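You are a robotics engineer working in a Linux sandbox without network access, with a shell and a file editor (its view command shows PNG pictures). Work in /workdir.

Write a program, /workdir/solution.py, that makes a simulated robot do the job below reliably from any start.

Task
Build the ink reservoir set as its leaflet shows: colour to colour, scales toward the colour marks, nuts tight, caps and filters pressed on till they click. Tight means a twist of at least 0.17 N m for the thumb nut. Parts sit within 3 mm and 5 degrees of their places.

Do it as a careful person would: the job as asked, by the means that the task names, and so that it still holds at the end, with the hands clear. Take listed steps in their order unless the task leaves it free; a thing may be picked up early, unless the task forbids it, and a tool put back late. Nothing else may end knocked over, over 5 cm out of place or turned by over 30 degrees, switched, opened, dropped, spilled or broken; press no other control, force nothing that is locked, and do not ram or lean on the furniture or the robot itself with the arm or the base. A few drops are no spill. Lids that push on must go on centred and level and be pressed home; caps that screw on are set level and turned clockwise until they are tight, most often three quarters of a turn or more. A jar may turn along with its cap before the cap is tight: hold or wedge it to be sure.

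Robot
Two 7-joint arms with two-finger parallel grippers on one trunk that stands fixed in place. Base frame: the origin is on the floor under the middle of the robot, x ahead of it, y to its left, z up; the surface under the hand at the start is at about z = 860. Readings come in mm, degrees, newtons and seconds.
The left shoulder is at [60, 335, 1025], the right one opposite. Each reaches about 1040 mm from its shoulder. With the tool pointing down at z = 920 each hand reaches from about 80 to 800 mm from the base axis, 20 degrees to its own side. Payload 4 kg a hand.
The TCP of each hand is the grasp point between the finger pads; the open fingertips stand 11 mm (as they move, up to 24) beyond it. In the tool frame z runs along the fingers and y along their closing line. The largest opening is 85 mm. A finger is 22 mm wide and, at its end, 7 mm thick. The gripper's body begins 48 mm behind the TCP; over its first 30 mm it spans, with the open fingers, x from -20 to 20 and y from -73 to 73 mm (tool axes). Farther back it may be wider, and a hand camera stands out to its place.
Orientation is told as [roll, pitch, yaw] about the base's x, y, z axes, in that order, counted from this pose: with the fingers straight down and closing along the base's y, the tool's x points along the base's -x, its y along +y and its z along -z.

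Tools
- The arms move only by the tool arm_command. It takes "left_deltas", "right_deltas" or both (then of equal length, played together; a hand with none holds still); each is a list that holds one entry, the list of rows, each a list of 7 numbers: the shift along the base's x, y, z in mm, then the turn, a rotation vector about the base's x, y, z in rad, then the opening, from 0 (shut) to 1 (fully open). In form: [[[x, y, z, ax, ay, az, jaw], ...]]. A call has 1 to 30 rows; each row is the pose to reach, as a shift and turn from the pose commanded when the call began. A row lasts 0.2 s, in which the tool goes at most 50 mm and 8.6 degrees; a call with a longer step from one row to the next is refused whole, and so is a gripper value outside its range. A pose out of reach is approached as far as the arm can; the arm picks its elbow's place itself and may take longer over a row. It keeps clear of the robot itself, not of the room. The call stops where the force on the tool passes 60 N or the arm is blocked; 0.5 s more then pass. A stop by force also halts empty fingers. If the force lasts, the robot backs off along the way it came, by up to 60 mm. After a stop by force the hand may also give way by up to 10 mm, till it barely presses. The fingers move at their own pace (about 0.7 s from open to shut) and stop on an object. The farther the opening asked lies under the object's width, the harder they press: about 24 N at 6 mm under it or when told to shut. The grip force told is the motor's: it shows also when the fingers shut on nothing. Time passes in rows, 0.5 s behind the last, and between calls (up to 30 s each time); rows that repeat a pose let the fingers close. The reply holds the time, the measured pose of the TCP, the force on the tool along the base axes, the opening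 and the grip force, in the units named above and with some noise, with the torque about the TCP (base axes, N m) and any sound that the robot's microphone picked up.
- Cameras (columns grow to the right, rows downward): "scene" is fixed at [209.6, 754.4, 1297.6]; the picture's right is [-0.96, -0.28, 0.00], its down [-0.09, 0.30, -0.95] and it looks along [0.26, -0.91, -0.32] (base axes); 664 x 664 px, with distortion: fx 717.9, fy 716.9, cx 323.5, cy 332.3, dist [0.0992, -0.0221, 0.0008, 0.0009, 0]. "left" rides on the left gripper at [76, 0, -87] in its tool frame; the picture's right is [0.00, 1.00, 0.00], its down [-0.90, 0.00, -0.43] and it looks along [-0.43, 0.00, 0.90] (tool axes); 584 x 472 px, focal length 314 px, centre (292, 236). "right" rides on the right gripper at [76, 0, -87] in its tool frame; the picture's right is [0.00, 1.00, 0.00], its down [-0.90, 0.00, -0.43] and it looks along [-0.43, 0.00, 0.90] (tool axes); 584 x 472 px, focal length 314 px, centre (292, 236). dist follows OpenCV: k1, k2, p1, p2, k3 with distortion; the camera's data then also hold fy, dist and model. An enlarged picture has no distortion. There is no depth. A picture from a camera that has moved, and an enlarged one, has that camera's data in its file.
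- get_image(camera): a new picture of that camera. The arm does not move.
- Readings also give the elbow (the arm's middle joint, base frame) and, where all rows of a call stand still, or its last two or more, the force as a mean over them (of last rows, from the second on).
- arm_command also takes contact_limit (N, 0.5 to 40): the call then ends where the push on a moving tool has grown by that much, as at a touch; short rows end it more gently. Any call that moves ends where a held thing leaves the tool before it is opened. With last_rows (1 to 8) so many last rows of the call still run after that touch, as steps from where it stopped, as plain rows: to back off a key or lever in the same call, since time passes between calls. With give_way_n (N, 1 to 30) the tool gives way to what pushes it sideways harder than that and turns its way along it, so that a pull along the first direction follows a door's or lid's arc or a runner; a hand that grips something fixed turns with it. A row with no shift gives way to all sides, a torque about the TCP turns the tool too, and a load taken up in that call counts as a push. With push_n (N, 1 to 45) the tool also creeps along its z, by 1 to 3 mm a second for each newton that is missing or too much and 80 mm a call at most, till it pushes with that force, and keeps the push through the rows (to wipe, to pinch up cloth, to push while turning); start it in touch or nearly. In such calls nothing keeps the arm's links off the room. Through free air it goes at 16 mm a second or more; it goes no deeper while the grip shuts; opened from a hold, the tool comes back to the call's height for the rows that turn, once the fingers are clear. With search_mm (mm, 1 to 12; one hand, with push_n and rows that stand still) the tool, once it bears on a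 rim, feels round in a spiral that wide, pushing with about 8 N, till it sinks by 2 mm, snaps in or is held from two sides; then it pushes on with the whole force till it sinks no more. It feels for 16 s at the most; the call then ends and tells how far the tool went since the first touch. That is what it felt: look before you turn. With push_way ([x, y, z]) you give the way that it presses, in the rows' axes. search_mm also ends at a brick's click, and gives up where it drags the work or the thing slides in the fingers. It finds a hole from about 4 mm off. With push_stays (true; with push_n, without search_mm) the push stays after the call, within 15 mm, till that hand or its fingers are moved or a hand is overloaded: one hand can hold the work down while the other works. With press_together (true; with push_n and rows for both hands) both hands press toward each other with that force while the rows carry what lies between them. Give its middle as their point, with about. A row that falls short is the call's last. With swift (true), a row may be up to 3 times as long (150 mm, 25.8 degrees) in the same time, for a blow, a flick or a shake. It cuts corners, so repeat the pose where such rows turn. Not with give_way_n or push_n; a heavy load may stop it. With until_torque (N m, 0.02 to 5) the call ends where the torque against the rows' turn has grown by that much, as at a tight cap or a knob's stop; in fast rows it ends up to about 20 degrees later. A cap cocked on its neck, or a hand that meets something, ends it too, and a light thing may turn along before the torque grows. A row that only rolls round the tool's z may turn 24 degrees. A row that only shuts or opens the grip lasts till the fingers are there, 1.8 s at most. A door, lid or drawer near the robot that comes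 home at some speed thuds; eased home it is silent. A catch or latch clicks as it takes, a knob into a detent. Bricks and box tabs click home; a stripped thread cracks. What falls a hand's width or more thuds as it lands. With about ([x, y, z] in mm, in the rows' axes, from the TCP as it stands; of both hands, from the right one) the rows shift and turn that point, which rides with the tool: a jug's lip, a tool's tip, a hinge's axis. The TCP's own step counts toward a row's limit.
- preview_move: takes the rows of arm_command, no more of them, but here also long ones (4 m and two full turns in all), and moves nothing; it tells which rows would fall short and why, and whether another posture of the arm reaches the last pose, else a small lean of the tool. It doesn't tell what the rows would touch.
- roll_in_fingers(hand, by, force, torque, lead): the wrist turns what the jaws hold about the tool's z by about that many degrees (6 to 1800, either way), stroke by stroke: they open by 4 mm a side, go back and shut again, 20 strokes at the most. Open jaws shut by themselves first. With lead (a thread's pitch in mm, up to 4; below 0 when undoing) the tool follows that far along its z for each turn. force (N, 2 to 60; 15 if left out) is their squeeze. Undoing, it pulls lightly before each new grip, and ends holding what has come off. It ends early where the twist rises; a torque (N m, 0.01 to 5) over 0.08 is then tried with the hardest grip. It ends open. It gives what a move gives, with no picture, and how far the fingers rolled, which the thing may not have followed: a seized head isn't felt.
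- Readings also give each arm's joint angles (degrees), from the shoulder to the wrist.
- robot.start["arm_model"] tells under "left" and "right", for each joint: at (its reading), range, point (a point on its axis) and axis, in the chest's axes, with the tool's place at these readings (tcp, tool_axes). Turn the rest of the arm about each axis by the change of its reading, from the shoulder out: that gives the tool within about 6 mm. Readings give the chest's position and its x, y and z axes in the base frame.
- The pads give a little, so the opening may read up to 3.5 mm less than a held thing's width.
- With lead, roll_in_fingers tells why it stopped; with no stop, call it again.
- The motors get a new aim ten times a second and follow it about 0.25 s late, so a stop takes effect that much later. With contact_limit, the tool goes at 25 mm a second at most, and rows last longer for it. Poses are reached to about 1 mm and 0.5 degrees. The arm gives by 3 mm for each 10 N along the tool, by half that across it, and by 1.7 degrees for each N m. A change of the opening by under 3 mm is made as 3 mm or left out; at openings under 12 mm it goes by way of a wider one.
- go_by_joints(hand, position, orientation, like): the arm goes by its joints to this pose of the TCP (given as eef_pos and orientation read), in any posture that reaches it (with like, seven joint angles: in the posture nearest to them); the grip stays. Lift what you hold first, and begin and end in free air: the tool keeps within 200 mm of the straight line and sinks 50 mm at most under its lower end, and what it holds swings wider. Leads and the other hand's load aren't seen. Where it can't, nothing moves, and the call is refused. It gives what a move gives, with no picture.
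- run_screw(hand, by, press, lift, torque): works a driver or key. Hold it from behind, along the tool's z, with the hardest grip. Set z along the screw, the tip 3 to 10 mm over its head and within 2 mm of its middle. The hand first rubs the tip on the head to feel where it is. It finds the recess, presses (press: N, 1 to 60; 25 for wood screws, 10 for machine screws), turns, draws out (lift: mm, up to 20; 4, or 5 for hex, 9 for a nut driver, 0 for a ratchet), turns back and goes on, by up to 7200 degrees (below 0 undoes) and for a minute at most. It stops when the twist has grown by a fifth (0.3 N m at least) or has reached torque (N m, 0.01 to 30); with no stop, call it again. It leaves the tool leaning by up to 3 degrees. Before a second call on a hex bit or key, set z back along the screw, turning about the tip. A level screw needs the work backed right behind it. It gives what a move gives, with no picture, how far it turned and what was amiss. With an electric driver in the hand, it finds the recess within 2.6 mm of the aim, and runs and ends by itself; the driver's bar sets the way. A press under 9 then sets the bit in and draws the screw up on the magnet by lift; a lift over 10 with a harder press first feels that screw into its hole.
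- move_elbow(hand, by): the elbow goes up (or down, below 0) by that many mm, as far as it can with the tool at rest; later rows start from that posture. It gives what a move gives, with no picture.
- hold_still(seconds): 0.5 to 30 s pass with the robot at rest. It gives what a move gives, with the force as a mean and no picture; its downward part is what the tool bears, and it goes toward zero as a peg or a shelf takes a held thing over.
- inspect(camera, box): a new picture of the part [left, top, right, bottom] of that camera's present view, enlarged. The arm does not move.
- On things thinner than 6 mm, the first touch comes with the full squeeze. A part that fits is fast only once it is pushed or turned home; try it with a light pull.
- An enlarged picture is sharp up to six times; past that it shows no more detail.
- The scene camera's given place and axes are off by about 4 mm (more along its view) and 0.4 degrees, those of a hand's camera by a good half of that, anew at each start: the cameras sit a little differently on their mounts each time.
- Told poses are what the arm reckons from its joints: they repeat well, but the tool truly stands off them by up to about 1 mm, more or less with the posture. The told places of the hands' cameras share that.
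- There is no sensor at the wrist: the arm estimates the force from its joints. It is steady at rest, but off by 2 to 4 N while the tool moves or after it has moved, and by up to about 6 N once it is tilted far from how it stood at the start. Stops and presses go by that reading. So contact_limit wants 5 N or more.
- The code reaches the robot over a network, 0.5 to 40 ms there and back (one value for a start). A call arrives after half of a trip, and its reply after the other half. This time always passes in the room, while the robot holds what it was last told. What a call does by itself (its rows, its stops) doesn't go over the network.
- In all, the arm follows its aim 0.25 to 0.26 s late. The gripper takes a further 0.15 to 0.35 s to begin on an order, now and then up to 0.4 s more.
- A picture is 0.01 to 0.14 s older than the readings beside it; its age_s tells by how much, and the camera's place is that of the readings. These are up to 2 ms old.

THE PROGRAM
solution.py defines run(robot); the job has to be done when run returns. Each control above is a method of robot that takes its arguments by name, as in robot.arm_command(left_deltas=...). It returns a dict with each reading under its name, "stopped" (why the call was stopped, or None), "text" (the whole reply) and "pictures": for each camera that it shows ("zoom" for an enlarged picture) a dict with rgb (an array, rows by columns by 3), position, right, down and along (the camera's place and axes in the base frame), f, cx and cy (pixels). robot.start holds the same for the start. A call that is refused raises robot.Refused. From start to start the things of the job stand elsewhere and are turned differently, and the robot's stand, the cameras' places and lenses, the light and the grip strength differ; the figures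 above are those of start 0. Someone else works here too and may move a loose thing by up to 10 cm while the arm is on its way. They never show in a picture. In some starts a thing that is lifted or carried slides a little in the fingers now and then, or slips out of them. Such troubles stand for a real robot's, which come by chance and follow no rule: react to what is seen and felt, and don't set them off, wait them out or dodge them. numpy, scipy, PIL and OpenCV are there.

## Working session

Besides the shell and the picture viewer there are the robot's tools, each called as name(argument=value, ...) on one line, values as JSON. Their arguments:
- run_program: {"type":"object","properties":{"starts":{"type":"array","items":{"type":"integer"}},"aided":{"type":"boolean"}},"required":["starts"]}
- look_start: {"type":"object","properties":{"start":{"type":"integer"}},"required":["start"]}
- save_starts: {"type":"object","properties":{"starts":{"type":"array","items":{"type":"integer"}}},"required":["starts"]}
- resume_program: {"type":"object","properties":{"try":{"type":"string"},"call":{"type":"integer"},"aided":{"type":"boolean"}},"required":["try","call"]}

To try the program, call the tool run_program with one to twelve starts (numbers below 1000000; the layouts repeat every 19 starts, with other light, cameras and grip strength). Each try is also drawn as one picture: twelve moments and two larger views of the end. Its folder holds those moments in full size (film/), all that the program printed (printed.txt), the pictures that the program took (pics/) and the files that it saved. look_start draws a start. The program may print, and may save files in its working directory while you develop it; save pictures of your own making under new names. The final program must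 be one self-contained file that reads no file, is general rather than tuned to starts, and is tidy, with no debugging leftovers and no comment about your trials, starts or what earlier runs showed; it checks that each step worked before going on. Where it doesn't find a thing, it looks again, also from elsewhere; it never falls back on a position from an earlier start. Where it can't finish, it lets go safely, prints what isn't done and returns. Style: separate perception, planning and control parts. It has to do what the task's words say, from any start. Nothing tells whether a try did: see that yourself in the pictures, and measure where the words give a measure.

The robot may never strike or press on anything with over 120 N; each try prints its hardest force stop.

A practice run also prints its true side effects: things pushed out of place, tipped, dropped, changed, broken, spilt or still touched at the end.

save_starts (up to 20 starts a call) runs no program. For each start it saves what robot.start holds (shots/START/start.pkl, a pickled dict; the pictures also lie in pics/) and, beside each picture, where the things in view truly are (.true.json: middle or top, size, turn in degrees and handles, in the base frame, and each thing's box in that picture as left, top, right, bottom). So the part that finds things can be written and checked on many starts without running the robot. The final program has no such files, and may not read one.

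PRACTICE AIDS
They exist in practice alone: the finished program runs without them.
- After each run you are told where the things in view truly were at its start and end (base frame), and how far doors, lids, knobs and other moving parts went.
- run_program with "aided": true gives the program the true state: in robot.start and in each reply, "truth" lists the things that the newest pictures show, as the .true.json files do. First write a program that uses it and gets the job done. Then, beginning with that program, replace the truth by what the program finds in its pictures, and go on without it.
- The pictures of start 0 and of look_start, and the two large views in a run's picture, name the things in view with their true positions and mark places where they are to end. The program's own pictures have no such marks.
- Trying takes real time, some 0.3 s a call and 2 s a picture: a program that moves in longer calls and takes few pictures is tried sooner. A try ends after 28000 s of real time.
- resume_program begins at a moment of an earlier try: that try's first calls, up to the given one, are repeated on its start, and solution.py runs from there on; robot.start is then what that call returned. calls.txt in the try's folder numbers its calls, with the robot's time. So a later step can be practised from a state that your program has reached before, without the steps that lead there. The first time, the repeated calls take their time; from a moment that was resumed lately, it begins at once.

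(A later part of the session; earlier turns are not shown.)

```bash
cd /workdir && cat src/00_head.py src/10_geometry.py src/20_kit.py src/25_world.py
```

```text
"""Builds the ink reservoir set: seals, reservoirs, strap bar, nuts, caps, filters."""

from collections import Counter, namedtuple
from dataclasses import dataclass
from functools import lru_cache
from itertools import chain, islice, product

import cv2
import numpy as np
from numpy.lib.stride_tricks import sliding_window_view
from scipy.ndimage import binary_fill_holes
from scipy.optimize import least_squares, linear_sum_assignment
from scipy.sparse.csgraph import dijkstra
from scipy.spatial.transform import Rotation

# ======================================================================================
# Geometry (millimetres and degrees; a pose is a 4 x 4 matrix)
# ======================================================================================

UP = np.array([0.0, 0.0, 1.0])


def frame(place=(0, 0, 0), yaw=0.0, roll=0.0, pitch=0.0):
    pose = np.eye(4)
    if yaw or roll or pitch:
        pose[:3, :3] = Rotation.from_euler("ZXY", [yaw, roll, pitch], degrees=True).as_matrix()
    pose[:3, 3] = place
    return pose


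def nudge(step):
    """The pose of a shift (first three numbers) and a rotation vector in degrees."""
    pose = np.eye(4)
    pose[:3, :3] = Rotation.from_rotvec(step[3:], degrees=True).as_matrix()
    pose[:3, 3] = step[:3]
    return pose


def inverse(pose):
    return np.linalg.inv(pose)


def moved(pose, points):
    return np.asarray(points, float) @ pose[:3, :3].T + pose[:3, 3]


def shifted(pose, shift):
    return frame(shift) @ pose


def unit(vectors):
    return vectors / np.maximum(np.linalg.norm(vectors, axis=-1, keepdims=True), 1e-9)


def angle_between(a, b):
    return np.degrees(np.arccos(np.clip(np.dot(unit(a), unit(b)), -1, 1)))


def wrapped(degrees):
    return (degrees + 180) % 360 - 180


def heading(vector):
    return np.degrees(np.arctan2(vector[1], vector[0]))


def lean(pose):
    return angle_between(pose[:3, 2], UP)


def steps(length, spacing, ends=False):
    """Evenly spread values between -1 and 1, about `spacing` apart on a line of that length."""
    count = max(int(round(length / spacing)), 1)
    return np.linspace(-1, 1, count + 1) if ends else (np.arange(count) + 0.5) * 2 / count - 1


def ramp(value, low, high):
    return np.clip((value - low) / (high - low), 0, 1)


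Solid = namedtuple("Solid", "pose half round paint")


def box(x, y, z, paint=None):
    span = np.array([x, y, z], float)
    return Solid(frame(span.mean(1)), np.ptp(span, axis=1) / 2, False, paint)


def cylinder(diameter, z, paint=None, at=(0, 0)):
    half = np.array([diameter / 2, diameter / 2, (z[1] - z[0]) / 2])
    return Solid(frame([*at, (z[0] + z[1]) / 2]), half, True, paint)


def disc(diameter, z, paint=None, at=(0, 0)):
    """A hole or a patch on a face."""
    return cylinder(diameter, (z - 0.05, z + 0.05), paint, at)


class Shape:
    """A union of boxes and cylinders."""

    def __init__(self, poses, half, is_round, paints):
        self.poses, self.half, self.round, self.paints = poses, half, is_round, paints

    @classmethod
    def of(cls, solids):
        return cls(np.array([s.pose for s in solids]).reshape(-1, 4, 4),
                   np.array([s.half for s in solids]).reshape(-1, 3),
                   np.array([s.round for s in solids], bool), np.array([s.paint for s in solids], object))

    def __iter__(self):
        return map(Solid, self.poses, self.half, self.round, self.paints)

    def __add__(self, other):
        return Shape(np.concatenate([self.poses, other.poses]), np.concatenate([self.half, other.half]),
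                     np.concatenate([self.round, other.round]), np.concatenate([self.paints, other.paints]))

    def __getitem__(self, keep):
        return Shape(self.poses[keep], self.half[keep], self.round[keep], self.paints[keep])

    def at(self, pose):
        return Shape(pose @ self.poses, self.half, self.round, self.paints)

    def near(self, points, reach):
        """The solids that come within `reach` of any of the points."""
        return self[self._distances(np.reshape(points, (-1, 3))).min(1) < reach]

    def _local(self, points):
        return (points[None] - self.poses[:, None, :3, 3]) @ self.poses[:, :3, :3]

    def _distances(self, points):
        local = self._local(points)
        x, y, z = np.moveaxis(np.abs(local) - self.half[:, None], -1, 0)
        is_round = self.round[:, None]
        radial = np.hypot(local[..., 0], local[..., 1]) - self.half[:, :1]
        x, y = np.where(is_round, radial, x), np.where(is_round, -1e3, y)
        outside = np.sqrt(np.maximum(x, 0) ** 2 + np.maximum(y, 0) ** 2 + np.maximum(z, 0) ** 2)
        return outside + np.minimum(np.maximum(np.maximum(x, y), z), 0)

    def distance(self, points):
        """Signed distance of each point from the shape."""
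        return self._distances(points).min(0, initial=1e3)

    def hides(self, points, eye, grow=0.0):
        """For each point, whether the shape stands between it and the eye."""
        half = np.maximum(self.half + grow, 0.01)[:, None]
        start = self._local(points) / half
        way = self._local(eye[None]) / half - start
        way = np.where(np.abs(way) < 1e-9, 1e-9, way)
        enter = (-np.sign(way) - start) / way
        leave = (np.sign(way) - start) / way
        a = way[..., 0] ** 2 + way[..., 1] ** 2
        b = (start[..., 0] * way[..., 0] + start[..., 1] * way[..., 1]) / a
        square = b ** 2 - (start[..., 0] ** 2 + start[..., 1] ** 2 - 1) / a
        root = np.sign(square) * np.sqrt(np.abs(square))
        is_round = self.round[:, None]
        first = np.where(is_round, -b - root, np.maximum(enter[..., 0], enter[..., 1]))
        last = np.where(is_round, -b + root, np.minimum(leave[..., 0], leave[..., 1]))
        first, last = np.maximum(first, enter[..., 2]), np.minimum(last, leave[..., 2])
        return ((first < last) & (last > 0) & (first < 1)).any(0)

    def outline(self, eye, spacing):
        """Points on the edges and silhouettes that face the eye, and their directions."""
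        points, tangents = [], []
        for solid, seen_from in zip(self, self._local(eye[None])[:, 0]):
            edges = _cylinder_edges if solid.round else _box_edges
            for where, way in edges(solid.half, seen_from / solid.half, spacing):
                points.append(moved(solid.pose, where * solid.half))
                tangents.append((np.broadcast_to(way, where.shape) * solid.half) @ solid.pose[:3, :3].T)
        return np.concatenate(points), unit(np.concatenate(tangents))

    def skin(self, spacing, ends=False):
        """Points all over the faces, their outward normals and their paints."""
        points, normals, paints = [], [], []
        for solid in self:
            for where, out in (_cylinder_faces if solid.round else _box_faces)(solid.half, spacing, ends):
                points.append(moved(solid.pose, where * solid.half))
                normals.append(np.broadcast_to(out, where.shape) @ solid.pose[:3, :3].T)
                paints += [solid.paint] * len(where)
        return np.concatenate(points), np.concatenate(normals), np.array(paints, object)

    def corners(self):
        """For each solid, points whose hull is the solid."""
        cube = np.array(list(product((-1, 1), repeat=3)))
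        drum = np.concatenate([_circle(16, -1), _circle(16, 1)])
        return [moved(s.pose, (drum if s.round else cube) * s.half) for s in self]


NOTHING = Shape.of([])


def _circle(count, z):
    angles = np.arange(count) * 2 * np.pi / count
    return np.stack([np.cos(angles), np.sin(angles), np.full(count, float(z))], 1)


def _box_edges(half, eye, spacing):
    for along in range(3):
        a, b = (along + 1) % 3, (along + 2) % 3
        for side_a, side_b in product((-1, 1), repeat=2):
            if side_a * eye[a] > 1 or side_b * eye[b] > 1:
                run = steps(2 * half[along], spacing)
                where = np.empty((len(run), 3))
                where[:, along], where[:, a], where[:, b] = run, side_a, side_b
                yield where, np.eye(3)[along]


def _cylinder_edges(half, eye, spacing):
    thin = half[2] < 0.1
    for end in (np.sign(eye[2]),) if thin else (-1, 1):
        rim = _circle(max(int(2 * np.pi * half[0] / spacing), 12), end)
        rim = rim[(end * eye[2] > 1) | (rim[:, :2] @ eye[:2] > 1)]
        yield rim, np.cross(UP, rim)
    if not thin and np.hypot(*eye[:2]) > 1:
        for side in (-1, 1):
            angle = np.arctan2(eye[1], eye[0]) + side * np.arccos(1 / np.hypot(*eye[:2]))
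            run = steps(2 * half[2], spacing / max(np.hypot(*unit(eye * half)[:2]), 0.05))
            yield np.outer(run, UP) + [np.cos(angle), np.sin(angle), 0], UP


def _box_faces(half, spacing, ends):
    for axis, side in product(range(3), (-1, 1)):
        runs = [[side] if i == axis else steps(2 * half[i], spacing, ends) for i in range(3)]
        yield np.stack(np.meshgrid(*runs), -1).reshape(-1, 3), side * np.eye(3)[axis]


def _cylinder_faces(half, spacing, ends):
    for end in (-1, 1):
        for radius in (steps(half[0], spacing) + 1) / 2:
            count = max(int(2 * np.pi * radius * half[0] / spacing), 3)
            yield _circle(count, end) * [radius, radius, 1], end * UP
    if half[2] > 0.1:
        for z in steps(2 * half[2], spacing, ends):
            ring = _circle(max(int(2 * np.pi * half[0] / spacing), 6), z)
            yield ring, ring * [1, 1, 0]
# ======================================================================================
# The set's parts and the robot's hand
# ======================================================================================

INKS = ("black", "blue", "pink", "yellow")

# The carrier's frame lies on the floor of its bays, in their middle, with the colour marks
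# toward -x. A part's frame lies in the middle of its foot, with z up.
BAYS = (75.0, 25.0, -25.0, -75.0)
POSTS = ((4.0, 116.0), (4.0, -116.0))
SHOULDER, BAR_TOP, STUD_TIP = 72.0, 80.0, 92.0
THREAD, PITCH = 6.0, 1.0
NECK, VENT = (-16.5, 0.0), (20.0, 0.0)
CAP_SEAT, FILTER_SEAT = 72.0, 81.0
TRAY_FLOOR, TABLE_TOP = -5.0, -11.0
TRAY_X, TRAY_Y = (-183.0, 67.0), (-310.0, 310.0)
BAR_RESTS_X, BAR_RESTS_TOP = -143.0, 3.0
TABLE_HEIGHT = 860.0


@lru_cache(None)
def carrier_shape():
    solids = [box((-40, 40), (-129.6, 129.6), (TRAY_FLOOR, 0), "black")]
    for y in BAYS:
        solids.append(cylinder(8, (0, 8), None, (0, y)))
        for side in (-1, 1):
            solids.append(box(side * np.array([29.1, 31.3]), (y - 23.3, y + 23.3), (0, 15.7), "black"))
            solids.append(box((-29.1, 29.1), y + side * np.array([21.1, 23.3]), (0, 15.7), "black"))
    for post in POSTS:
        solids += [cylinder(13.8, (0, SHOULDER), None, post), cylinder(6, (SHOULDER, STUD_TIP - 0.6), None, post)]
    return Shape.of(solids)


@lru_cache(None)
def marks_shape():
    return Shape.of([box((-32.5, -31), (y - 20, y + 20), (0, 15.7)) for y in BAYS])


@lru_cache(None)
def fixture_shape():
    """The tray's rim, the bar's rests and the carrier's stops, in the carrier's frame."""
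    rim = (TABLE_TOP, TABLE_TOP + 10)
    solids = []
    for side, x, y in zip((-1, 1), TRAY_X, TRAY_Y):
        solids += [box((x, x - 4 * side), TRAY_Y, rim), box(TRAY_X, (y, y - 4 * side), rim),
                   box(BAR_RESTS_X + np.array([-15, 15]), side * np.array([66, 74]), (TRAY_FLOOR, BAR_RESTS_TOP)),
                   box((-45, 45), side * np.array([130.5, 135]), (TRAY_FLOOR, 2))]
        solids += [box((x, x * 1.11), side * np.array([116, 131]), (TRAY_FLOOR, 2)) for x in (-40.5, 40.5)]
    return Shape.of(solids)


@lru_cache(None)
def ground_shape():
    return Shape.of([box((-400, 400), (-900, 900), (TABLE_TOP - 100, TABLE_TOP)),
                     box(TRAY_X, TRAY_Y, (TABLE_TOP - 50, TRAY_FLOOR))])


@lru_cache(None)
def keep_out_shape():
    """Room left to the shelf behind the tray, to the leaflets that lean on it and to whatever lies beside the tray."""
    beside = [box((-260, 200), side * np.array([350, 700]), (TABLE_TOP, TABLE_TOP + 50)) for side in (-1, 1)]
    leaflets = Shape.of([box((0, 100), (-900, 900), (0, 300))]).at(frame((168, 0, 88), pitch=22))
    return Shape.of(beside + [box((158, 400), (-900, 900), (62, 94))]) + leaflets


def build_seal(paint):
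    return [cylinder(18, (0, 9.9), paint), disc(8.9, 9.9), disc(8.9, 0)]


def build_reservoir(paint):
    return [box((-27.6, 27.6), (-19.6, 19.6), (0.4, 71.4), paint), box((-27.9, -27.6), (-15.7, 15.7), (19.5, 68)),
            cylinder(16.3, (71.4, 79.6), paint, NECK), disc(13.2, 79.6, "black", NECK),
            cylinder(10, (71.4, 81), paint, VENT), cylinder(6.2, (81, 87.5), "pale", VENT)]


def build_bar(paint):
    holes = [disc(7.8, z, None, (0, y)) for _, y in POSTS for z in (0, 8)]
    return [box((-7.9, 7.9), (-125.5, 125.5), (0, 8), paint)] + holes


def build_nut(paint):
    return [cylinder(24.6, (0, 13.9), paint), disc(6.4, 13.9), disc(6.4, 0)]


def build_cap(paint):
    return [cylinder(20.9, (0, 13.8), paint), disc(16.5, 0)]


def build_filter(paint):
    return [cylinder(17.8, (11.2, 19.3), paint), cylinder(12.4, (0, 11.2), paint),
            disc(13.2, 19.9, "pale"), disc(6, 0)]


@dataclass(frozen=True)
class Kind:
    """A kind of part: its build, how the fingers take it and how it goes home."""
    name: str
    build: object
    size: tuple
    band: tuple             # the stretch of its axis that the pads may hold
    covers: tuple           # how much of that stretch they may cover, best first
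    entry: float            # how far above its seat it first meets its counterpart
    push: float             # newtons that take it home
    round: bool = True
    reversible: bool = False
    clicks: bool = False
    squeeze: float = 0.0    # the opening asked of the fingers that hold it
    give: float = 1.8       # by how much the opening may change while it is held
    crisp: float = 1.0      # the share of its edges that show well


SEAL = Kind("port seal", build_seal, (18, 18, 10), (0, 10), (7.8, 6.8, 5.8, 4.8), 16, 12, reversible=True,
            squeeze=13.0, give=4.5)
RESERVOIR = Kind("reservoir", build_reservoir, (56, 40, 72), (0, 72), (36, 28, 20), 16, 10, False, crisp=0.78)
BAR = Kind("strap bar", build_bar, (16, 252, 8), (0, 8), (6.5, 5.5, 4.5, 3.5), 20, 10, False, reversible=True)
NUT = Kind("thumb nut", build_nut, (24, 24, 14), (0, 14), (11, 9, 7.5, 6), 6, 6, reversible=True, crisp=0.85)
CAP = Kind("filler cap", build_cap, (21, 21, 14), (0, 14), (10.5, 9, 7.5, 6), 8, 17, clicks=True)
FILTER = Kind("vent filter", build_filter, (18, 18, 20), (11, 20), (12, 9, 7, 5.5), 7, 17, clicks=True)

STAGES = ((SEAL, INKS), (RESERVOIR, INKS), (BAR, (0,)), (NUT, (0, 1)), (CAP, INKS), (FILTER, INKS))


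@lru_cache(None)
def part_shape(kind, paint):
    return Shape.of(kind.build(paint))


@dataclass(eq=False)
class Part:
    kind: Kind
    paint: str
    pose: object = None     # None while it is held or not found
    grip: object = None     # how it is held
    slot: object = None     # where it has been fitted
    fast: bool = False      # pressed or screwed home
    views: tuple = ()       # the latest pictures of it where it lies now

    @property
    def shape(self):
        return part_shape(self.kind, self.paint)

    @property
    def middle(self):
        return moved(self.pose, UP * self.kind.size[2] / 2)

    @property
    def fitted(self):
        return self.slot is not None

    def forget(self):
        self.pose, self.grip, self.slot, self.fast, self.views = None, None, None, False, ()

    def __str__(self):
        return f"{self.paint} {self.kind.name}" if self.paint in INKS else self.kind.name


FIRM_PUSH = 30.0
TIGHT_TWIST = 0.22
STROKE_OPENING = 38
FULL_OPENING = 85.0
CAMERA_MOUNT = np.array([[0, -0.9026, -0.4305, 75.7], [1, 0, 0, 0], [0, -0.4305, 0.9026, -87], [0, 0, 0, 1]])
CAMERA_FOCAL, CAMERA_SIZE = 314.0, np.array([584, 472])


def fingertip(opening):
    """How far the fingertips stand beyond the tool's centre point."""
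    return float(np.interp(opening, [21, 30, 42, 56, 70, 85], [24.3, 23.7, 22.3, 20.2, 16.4, 11]))


@lru_cache(None)
def finger_shape(opening):
    """The fingers in the tool's frame, for a whole number of millimetres of opening."""
    tip, solids = fingertip(opening), []
    for side in (-1, 1):
        for half_width, outward, z in ((11, (0, 7), (tip - 38, tip)), (7.5, (7, 13.5), (tip - 38, tip - 5)),
                                       (14, (3, 22), (tip - 50, tip - 34)), (20, (0, 33), (-64, tip - 44))):
            solids.append(box((-half_width, half_width), side * (opening / 2 + np.array(outward)), z))
    return Shape.of(solids)


@lru_cache(None)
def wrist_shape():
    return Shape.of([box((-20, 20), (-73, 73), (-100, -52)), cylinder(78, (-150, -84)), cylinder(94, (-360, -140)),
                     box((66, 102), (-14, 14), (-118, -82)), box((30, 80), (-8, 8), (-135, -100)),
                     box((-54, -30), (-20, 20), (-123, -82)), box((30, 84), (-48, 48), (-172, -133))])

# ======================================================================================
# What is known of the bench
# ======================================================================================

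Scenery = namedtuple("Scenery", "things ground blanket low_blanket")


class World:
    def __init__(self, carrier):
        self.tray = self.carrier = carrier
        self.bays = {}
        self.parts = ([Part(SEAL, "orange") for _ in BAYS] + [Part(BAR, "pale")] + [Part(NUT, "brass") for _ in POSTS]
                      + [Part(kind, ink) for kind in (RESERVOIR, CAP, FILTER) for ink in INKS])

    def of_kind(self, kind):
        return [part for part in self.parts if part.kind is kind]

    def reservoir(self, ink):
        return next(part for part in self.of_kind(RESERVOIR) if part.paint == ink)

    def missing(self):
        return [part for part in self.parts if part.pose is None and not part.grip]

    def loose(self):
        return [part for part in self.parts if part.pose is not None and not part.fitted]

    def move_carrier(self, pose):
        for part in self.parts:
            if part.fitted:
                part.pose = pose @ inverse(self.carrier) @ part.pose
        self.carrier = pose

    def things(self, without=()):
        shapes = [part.shape.at(part.pose) for part in self.parts if part.pose is not None and part not in without]
        shape = sum(shapes, fixture_shape().at(self.tray) + (NOTHING if "carrier" in without else
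                                                             carrier_shape().at(self.carrier)))
        return shape[shape.half[:, 2] > 0.1]

    def scenery(self, without=()):
        """What the hands must keep clear of; the blankets cover things that may stand unseen."""
        high, low = (Shape.of([box((-300, 200), (-420, 420), (TABLE_TOP, top))]).at(self.tray) for top in (95, 6))
        return Scenery(self.things(without) + keep_out_shape().at(self.tray), ground_shape().at(self.tray), high, low)

    def finished(self):
        """The bench as it will be when the set is built."""
        world = World(self.carrier)
        world.tray, world.bays = self.tray, self.bays
        for kind, slots in STAGES:
            for part, slot in zip(world.of_kind(kind), slots):
                part.pose = world.seat(kind, slot)
        return world

    def solids(self, without=()):
        return self.things(without) + ground_shape().at(self.tray)

    def has_surface(self, point, without=()):
        """Whether there is something to lie on close to this point, at its height."""
        solids, spots = self.solids(without), point + _circle(6, 0) * 8
        return ((solids.distance(spots - 1.5 * UP) < 0) & (solids.distance(spots + 3 * UP) > 0)).any()

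    def levels(self):
        """The heights at which a loose part can lie."""
        tops = [TRAY_FLOOR, TABLE_TOP, 0.0, BAR_RESTS_TOP]
        if any(part.fitted for part in self.of_kind(RESERVOIR)):
            tops += [SHOULDER, BAR_TOP]
        return self.carrier[2, 3] + np.array(tops)

    def bears(self, part, pose):
        """Whether the part could rest so: borne all round its middle, and not sunk in anything."""
        shape = part.shape.at(pose)
        points, normals, _ = shape[shape.half[:, 2] > 0.1].skin(4)
        gaps = self.solids(without=[part]).distance(points - 2 * normals) - 2
        borne = points[(normals[:, 2] < -0.5) & (gaps < 2)] - shape.poses[0, :3, 3]
        return gaps.min() > -2.5 and len(borne) > 0 and (borne @ _circle(8, 0).T).max(0).min() > -1

    def has_twin(self, part, pose):
        """Whether another part of this kind is known to lie just there."""
        middle = moved(pose, UP * part.kind.size[2] / 2)
        return any(other is not part and other.pose is not None and np.linalg.norm(other.middle - middle) < 9
                   for other in self.of_kind(part.kind))

    def lies_on_set(self, part):
        return (np.abs(moved(inverse(self.carrier), part.middle)[:2]) < (40, 130)).all()

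    def patches(self):
        """Free points all over the tray and the table around it, at the height of a small part."""
        points = moved(self.tray, list(product(range(-290, 191, 20), range(-400, 401, 20), (0,))))
        return points[self.things().distance(points + 6 * UP) > 6]

    def seat(self, kind, slot):
        """Where such a part belongs: in the bay, on the post or on the reservoir that `slot` names."""
        if kind in (CAP, FILTER):
            place = (*NECK, CAP_SEAT) if kind is CAP else (*VENT, FILTER_SEAT)
            return self.reservoir(slot).pose @ frame(place)
        if kind is BAR:
            return self.carrier @ frame((POSTS[0][0], 0, SHOULDER))
        if kind is NUT:
            return self.carrier @ frame((*POSTS[slot], BAR_TOP + THREAD))
        return self.carrier @ frame((0, self.bays[slot], 0))

    def spare_spots(self):
        """Places on the table in front of the tray where a part can be put down, roomiest first."""
        spots = [self.tray @ frame((x, y, TABLE_TOP)) for x in (-250, -300) for y in (0, 90, -90, 180, -180)]
        room = self.things().distance(np.array([spot[:3, 3] for spot in spots]))
        order = np.argsort([-min(r, 65) + abs(spot[1, 3]) / 40 for r, spot in zip(room, spots)])
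        return [spots[i] for i in order[:2]]
```

run_program(starts=[23,40,42,44,47,49])

```text
start 23: the program ran to its end; ended at 1425 s after 970 calls; force stops 0; side effects: none; picture: runs/035_start23/film.png
truly, at the start (base frame, mm): port seal middle [688.0, 230.0, 865.0], turned 102.0 degrees; black reservoir middle [591.0, 140.0, 910.0], turned 18.0 degrees; port seal middle [441.0, -320.0, 871.0], turned 11.0 degrees; blue reservoir middle [466.0, 138.0, 910.0], turned -144.0 degrees; port seal middle [689.0, -136.0, 865.0], turned -17.0 degrees; pink reservoir middle [616.0, 215.0, 910.0], turned -88.0 degrees; port seal middle [402.0, -95.0, 865.0], turned -129.0 degrees; yellow reservoir middle [506.0, 215.0, 910.0], turned -84.0 degrees; strap bar middle [461.0, -50.0, 878.0], turned -90.0 degrees; thumb nut middle [528.0, -71.0, 873.0], turned 49.0 degrees; thumb nut middle [606.0, -347.0, 873.0], turned -111.0 degrees; black filler cap middle [548.0, -273.0, 873.0], turned 76.0 degrees; blue filler cap middle [639.0, -207.0, 873.0], turned 47.0 degrees; pink filler cap middle [699.0, -177.0, 867.0], turned -112.0 degrees; yellow filler cap middle [527.0, -187.0, 873.0], turned 83.0 degrees; black vent filter middle [497.0, -264.0, 876.0], turned 77.0 degrees
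truly, at the end (base frame, mm): black reservoir middle [605.0, 25.0, 915.0], turned -90.0 degrees; blue reservoir middle [604.0, -26.0, 915.0], turned -90.0 degrees; pink reservoir middle [604.0, -75.0, 915.0], turned -90.0 degrees; port seal middle [604.0, 25.0, 876.0], turned 126.0 degrees; yellow reservoir middle [604.0, -125.0, 915.0], turned -89.0 degrees; strap bar middle [607.0, -51.0, 947.0], turned -90.0 degrees; thumb nut middle [608.0, -166.0, 958.0], turned -112.0 degrees; thumb nut middle [608.0, 66.0, 958.0], turned -60.0 degrees; black filler cap middle [588.0, 25.0, 950.0], turned 74.0 degrees; blue filler cap middle [587.0, -26.0, 950.0], turned -43.0 degrees; pink filler cap middle [587.0, -75.0, 950.0], turned -80.0 degrees; yellow filler cap middle [588.0, -125.0, 950.0], turned 99.0 degrees; black vent filter middle [625.0, 25.0, 962.0], turned 77.0 degrees; blue vent filter middle [624.0, -26.0, 962.0], turned -57.0 degrees; pink vent filter middle [624.0, -75.0, 962.0], turned 133.0 degrees; yellow vent filter middle [624.0, -125.0, 962.0], turned -158.0 degrees

start 40: the program ran to its end; ended at 1423 s after 997 calls; force stops 0; side effects: none; picture: runs/035_start40/film.png
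truly, at the start (base frame, mm): port seal middle [572.0, -237.0, 871.0], turned 176.0 degrees; black reservoir middle [666.0, 85.0, 910.0], turned -96.0 degrees; port seal middle [586.0, -141.0, 871.0], turned 21.0 degrees; blue reservoir middle [556.0, 85.0, 910.0], turned -92.0 degrees; port seal middle [457.0, 38.0, 865.0], turned 70.0 degrees; pink reservoir middle [638.0, 170.0, 910.0], turned 151.0 degrees; port seal middle [562.0, 19.0, 871.0], turned -19.0 degrees; yellow reservoir middle [529.0, 154.0, 910.0], turned -129.0 degrees; strap bar middle [511.0, -100.0, 878.0], turned -90.0 degrees; thumb nut middle [627.0, -347.0, 873.0], turned -90.0 degrees; thumb nut middle [577.0, -386.0, 873.0], turned -90.0 degrees; black filler cap middle [521.0, -382.0, 873.0], turned 92.0 degrees; blue filler cap middle [699.0, -344.0, 873.0], turned 39.0 degrees; pink filler cap middle [590.0, -295.0, 873.0], turned -151.0 degrees; yellow filler cap middle [446.0, -364.0, 867.0], turned 36.0 degrees; black vent filter middle [459.0, -63.0, 870.0], turned -122.0 degrees
truly, at the end (base frame, mm): black reservoir middle [655.0, -24.0, 915.0], turned -89.0 degrees; blue reservoir middle [655.0, -74.0, 915.0], turned -90.0 degrees; pink reservoir middle [655.0, -124.0, 915.0], turned -90.0 degrees; yellow reservoir middle [655.0, -174.0, 915.0], turned -90.0 degrees; strap bar middle [659.0, -100.0, 947.0], turned -90.0 degrees; thumb nut middle [658.0, 16.0, 958.0], turned -125.0 degrees; thumb nut middle [658.0, -216.0, 958.0], turned -171.0 degrees; black filler cap middle [638.0, -24.0, 950.0], turned 153.0 degrees; blue filler cap middle [639.0, -74.0, 950.0], turned 41.0 degrees; yellow filler cap middle [638.0, -174.0, 950.0], turned 35.0 degrees; black vent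 filter middle [675.0, -24.0, 962.0], turned -92.0 degrees; blue vent filter middle [675.0, -74.0, 962.0], turned -18.0 degrees; pink vent filter middle [675.0, -124.0, 962.0], turned -137.0 degrees; yellow vent filter middle [675.0, -174.0, 962.0], turned 55.0 degrees; teal t-shirt middle [608.0, 330.0, 882.0], its own corners (two of the hem, then the upper outer ends) [[557.0, 307.0, 863.0], [612.0, 336.0, 862.0], [640.0, 268.0, 861.0], [564.0, 445.0, 861.0]], the middle of its top edge [653.0, 365.0, 862.0], 22% lying open; brown job board middle [596.0, -100.0, 867.0], turned -90.0 degrees

start 42: the program ran to its end; ended at 6340 s after 3263 calls; force stops 0; side effects: none; picture: runs/035_start42/film.png
truly, at the start (base frame, mm): port seal middle [688.0, 230.0, 865.0], turned 102.0 degrees; black reservoir middle [591.0, 140.0, 910.0], turned 18.0 degrees; port seal middle [441.0, -320.0, 871.0], turned 11.0 degrees; blue reservoir middle [466.0, 138.0, 910.0], turned -144.0 degrees; port seal middle [689.0, -136.0, 865.0], turned -17.0 degrees; pink reservoir middle [616.0, 215.0, 910.0], turned -88.0 degrees; port seal middle [402.0, -95.0, 865.0], turned -129.0 degrees; yellow reservoir middle [506.0, 215.0, 910.0], turned -84.0 degrees; strap bar middle [461.0, -50.0, 878.0], turned -90.0 degrees; thumb nut middle [528.0, -71.0, 873.0], turned 49.0 degrees; thumb nut middle [606.0, -347.0, 873.0], turned -111.0 degrees; black filler cap middle [548.0, -273.0, 873.0], turned 76.0 degrees; blue filler cap middle [639.0, -207.0, 873.0], turned 47.0 degrees; pink filler cap middle [699.0, -177.0, 867.0], turned -112.0 degrees; yellow filler cap middle [527.0, -187.0, 873.0], turned 83.0 degrees; black vent filter middle [497.0,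 -264.0, 876.0], turned 77.0 degrees
truly, at the end (base frame, mm): black reservoir middle [604.0, 25.0, 915.0], turned -90.0 degrees; blue reservoir middle [604.0, -24.0, 915.0], turned -90.0 degrees; pink reservoir middle [604.0, -75.0, 915.0], turned -90.0 degrees; yellow reservoir middle [604.0, -124.0, 915.0], turned -90.0 degrees; strap bar middle [609.0, -49.0, 947.0], turned -90.0 degrees; thumb nut middle [608.0, -166.0, 958.0], turned -115.0 degrees; thumb nut middle [608.0, 66.0, 958.0], turned -48.0 degrees; black filler cap middle [588.0, 25.0, 950.0], turned 75.0 degrees; blue filler cap middle [588.0, -24.0, 950.0], turned -44.0 degrees; pink filler cap middle [790.0, -205.0, 867.0], turned -112.0 degrees; yellow filler cap middle [587.0, -124.0, 950.0], turned 83.0 degrees; black vent filter middle [497.0, -264.0, 876.0], turned 77.0 degrees; blue vent filter middle [405.0, -151.0, 870.0], turned -18.0 degrees; pink vent filter middle [407.0, -45.0, 870.0], turned 131.0 degrees; yellow vent filter middle [403.0, -347.0, 870.0], turned 82.0 degrees; teal t-shirt middle [558.0, 380.0, 882.0], its own corners (two of the hem, then the upper outer ends) [[507.0, 357.0, 863.0], [562.0, 386.0, 862.0], [590.0, 318.0, 861.0], [514.0, 495.0, 861.0]], the middle of its top edge [603.0, 415.0, 862.0], 22% lying open
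Giving up: a filler cap will not go to its place.
Not done: 1 x filler cap.
Not done: 4 x vent filter.

start 44: the program ran to its end; ended at 1549 s after 1036 calls; force stops 0; side effects: none; picture: runs/035_start44/film.png
truly, at the start (base frame, mm): port seal middle [409.0, -133.0, 865.0], turned 78.0 degrees; black reservoir middle [616.0, 135.0, 910.0], turned -96.0 degrees; port seal middle [688.0, 37.0, 865.0], turned -152.0 degrees; blue reservoir middle [489.0, 148.0, 910.0], turned -74.0 degrees; port seal middle [561.0, 172.0, 871.0], turned 17.0 degrees; pink reservoir middle [632.0, 209.0, 910.0], turned -43.0 degrees; port seal middle [637.0, -337.0, 871.0], turned -105.0 degrees; yellow reservoir middle [399.0, 198.0, 904.0], turned 177.0 degrees; strap bar middle [461.0, -50.0, 878.0], turned -90.0 degrees; thumb nut middle [555.0, -325.0, 873.0], turned 26.0 degrees; thumb nut middle [595.0, -227.0, 873.0], turned 61.0 degrees; black filler cap middle [499.0, 40.0, 873.0], turned -1.0 degrees; blue filler cap middle [520.0, -176.0, 873.0], turned -44.0 degrees; pink filler cap middle [450.0, -332.0, 873.0], turned 110.0 degrees; yellow filler cap middle [687.0, -158.0, 867.0], turned 1.0 degrees; black vent filter middle [443.0, -295.0, 876.0], turned -21.0 degrees
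truly, at the end (base frame, mm): black reservoir middle [603.0, 25.0, 915.0], turned -90.0 degrees; blue reservoir middle [604.0, -24.0, 915.0], turned -90.0 degrees; pink reservoir middle [603.0, -75.0, 915.0], turned -91.0 degrees; yellow reservoir middle [604.0, -124.0, 915.0], turned -90.0 degrees; strap bar middle [608.0, -51.0, 947.0], turned 90.0 degrees; thumb nut middle [608.0, -166.0, 958.0], turned -20.0 degrees; thumb nut middle [607.0, 66.0, 958.0], turned -13.0 degrees; black filler cap middle [586.0, 25.0, 950.0], turned -2.0 degrees; blue filler cap middle [588.0, -24.0, 950.0], turned -29.0 degrees; pink filler cap middle [587.0, -75.0, 950.0], turned 154.0 degrees; yellow filler cap middle [588.0, -124.0, 950.0], turned 1.0 degrees; black vent filter middle [623.0, 25.0, 962.0], turned -52.0 degrees; blue vent filter middle [624.0, -24.0, 962.0], turned 89.0 degrees; yellow vent filter middle [624.0, -124.0, 962.0], turned 114.0 degrees; teal t-shirt middle [558.0, 380.0, 882.0], its own corners (two of the hem, then the upper outer ends) [[507.0, 357.0, 863.0], [562.0, 386.0, 862.0], [590.0, 318.0, 861.0], [514.0, 495.0, 861.0]], the middle of its top edge [603.0, 415.0, 862.0], 22% lying open; brown job board middle [546.0, -50.0, 867.0], turned -90.0 degrees

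start 47: the program ran to its end; ended at 1496 s after 1010 calls; force stops 0; side effects: none; picture: runs/035_start47/film.png
truly, at the start (base frame, mm): port seal middle [555.0, -297.0, 871.0], turned 7.0 degrees; black reservoir middle [616.0, 135.0, 910.0], turned -96.0 degrees; port seal middle [689.0, 114.0, 865.0], turned -105.0 degrees; blue reservoir middle [499.0, 117.0, 910.0], turned 92.0 degrees; port seal middle [682.0, 228.0, 865.0], turned 16.0 degrees; pink reservoir middle [588.0, 218.0, 910.0], turned 125.0 degrees; port seal middle [408.0, -153.0, 865.0], turned -73.0 degrees; yellow reservoir middle [506.0, 215.0, 910.0], turned -84.0 degrees; strap bar middle [461.0, -50.0, 878.0], turned -90.0 degrees; thumb nut middle [685.0, -182.0, 867.0], turned 102.0 degrees; thumb nut middle [466.0, -342.0, 873.0], turned 154.0 degrees; black filler cap middle [454.0, -241.0, 873.0], turned 8.0 degrees; blue filler cap middle [402.0, -335.0, 867.0], turned 138.0 degrees; pink filler cap middle [689.0, 2.0, 867.0], turned 27.0 degrees; yellow filler cap middle [690.0, -285.0, 867.0], turned 33.0 degrees; black vent filter middle [498.0, -92.0, 876.0], turned 91.0 degrees
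truly, at the end (base frame, mm): black reservoir middle [605.0, 25.0, 915.0], turned -90.0 degrees; blue reservoir middle [605.0, -25.0, 915.0], turned -90.0 degrees; pink reservoir middle [605.0, -75.0, 915.0], turned -90.0 degrees; yellow reservoir middle [605.0, -124.0, 915.0], turned -90.0 degrees; strap bar middle [609.0, -51.0, 947.0], turned 90.0 degrees; thumb nut middle [608.0, -166.0, 958.0], turned 36.0 degrees; thumb nut middle [608.0, 66.0, 958.0], turned -138.0 degrees; black filler cap middle [588.0, 25.0, 950.0], turned 24.0 degrees; blue filler cap middle [589.0, -25.0, 950.0], turned 138.0 degrees; pink filler cap middle [588.0, -75.0, 950.0], turned -152.0 degrees; yellow filler cap middle [588.0, -124.0, 950.0], turned 34.0 degrees; black vent filter middle [625.0, 25.0, 962.0], turned 91.0 degrees; blue vent filter middle [625.0, -25.0, 962.0], turned -76.0 degrees; pink vent filter middle [625.0, -75.0, 962.0], turned -2.0 degrees; yellow vent filter middle [625.0, -124.0, 962.0], turned -26.0 degrees; teal t-shirt middle [558.0, 380.0, 882.0], its own corners (two of the hem, then the upper outer ends) [[507.0, 357.0, 863.0], [562.0, 386.0, 862.0], [590.0, 318.0, 861.0], [514.0, 495.0, 861.0]], the middle of its top edge [603.0, 415.0, 862.0], 22% lying open

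start 49: the program ran to its end; ended at 1674 s after 1081 calls; force stops 0; side effects: none; picture: runs/035_start49/film.png
truly, at the start (base frame, mm): port seal middle [643.0, -239.0, 871.0], turned -52.0 degrees; black reservoir middle [518.0, -127.0, 910.0], turned -107.0 degrees; port seal middle [687.0, 29.0, 865.0], turned -39.0 degrees; blue reservoir middle [498.0, 148.0, 910.0], turned 2.0 degrees; port seal middle [688.0, -83.0, 865.0], turned 51.0 degrees; pink reservoir middle [616.0, 215.0, 910.0], turned -88.0 degrees; port seal middle [542.0, 159.0, 871.0], turned 66.0 degrees; yellow reservoir middle [692.0, 119.0, 904.0], turned -180.0 degrees; strap bar middle [461.0, -50.0, 878.0], turned -90.0 degrees; thumb nut middle [650.0, -291.0, 873.0], turned 92.0 degrees; thumb nut middle [510.0, -215.0, 873.0], turned 151.0 degrees; black filler cap middle [455.0, -326.0, 873.0], turned -123.0 degrees; blue filler cap middle [505.0, 78.0, 873.0], turned 142.0 degrees; pink filler cap middle [585.0, -215.0, 873.0], turned 68.0 degrees; yellow filler cap middle [404.0, -265.0, 867.0], turned -18.0 degrees; black vent filter middle [451.0, -278.0, 876.0], turned 175.0 degrees
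truly, at the end (base frame, mm): black reservoir middle [604.0, 25.0, 915.0], turned -90.0 degrees; blue reservoir middle [605.0, -25.0, 915.0], turned -90.0 degrees; pink reservoir middle [605.0, -76.0, 915.0], turned -90.0 degrees; yellow reservoir middle [605.0, -125.0, 915.0], turned -90.0 degrees; strap bar middle [609.0, -49.0, 947.0], turned -90.0 degrees; thumb nut middle [608.0, 66.0, 958.0], turned 62.0 degrees; thumb nut middle [608.0, -166.0, 958.0], turned 120.0 degrees; black filler cap middle [588.0, 25.0, 950.0], turned 11.0 degrees; blue filler cap middle [588.0, -25.0, 950.0], turned 141.0 degrees; pink filler cap middle [588.0, -76.0, 950.0], turned 28.0 degrees; yellow filler cap middle [589.0, -125.0, 950.0], turned -19.0 degrees; black vent filter middle [657.0, -14.0, 875.0], turned 47.0 degrees; blue vent filter middle [625.0, -25.0, 962.0], turned 54.0 degrees; pink vent filter middle [625.0, -76.0, 962.0], turned -15.0 degrees; yellow vent filter middle [625.0, -125.0, 962.0], turned -140.0 degrees; teal t-shirt middle [558.0, 380.0, 882.0], its own corners (two of the hem, then the upper outer ends) [[507.0, 357.0, 863.0], [562.0, 386.0, 862.0], [590.0, 318.0, 861.0], [514.0, 495.0, 861.0]], the middle of its top edge [603.0, 415.0, 862.0], 22% lying open
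Giving up: a vent filter will not go to its place.
Not done: 1 x vent filter.
```

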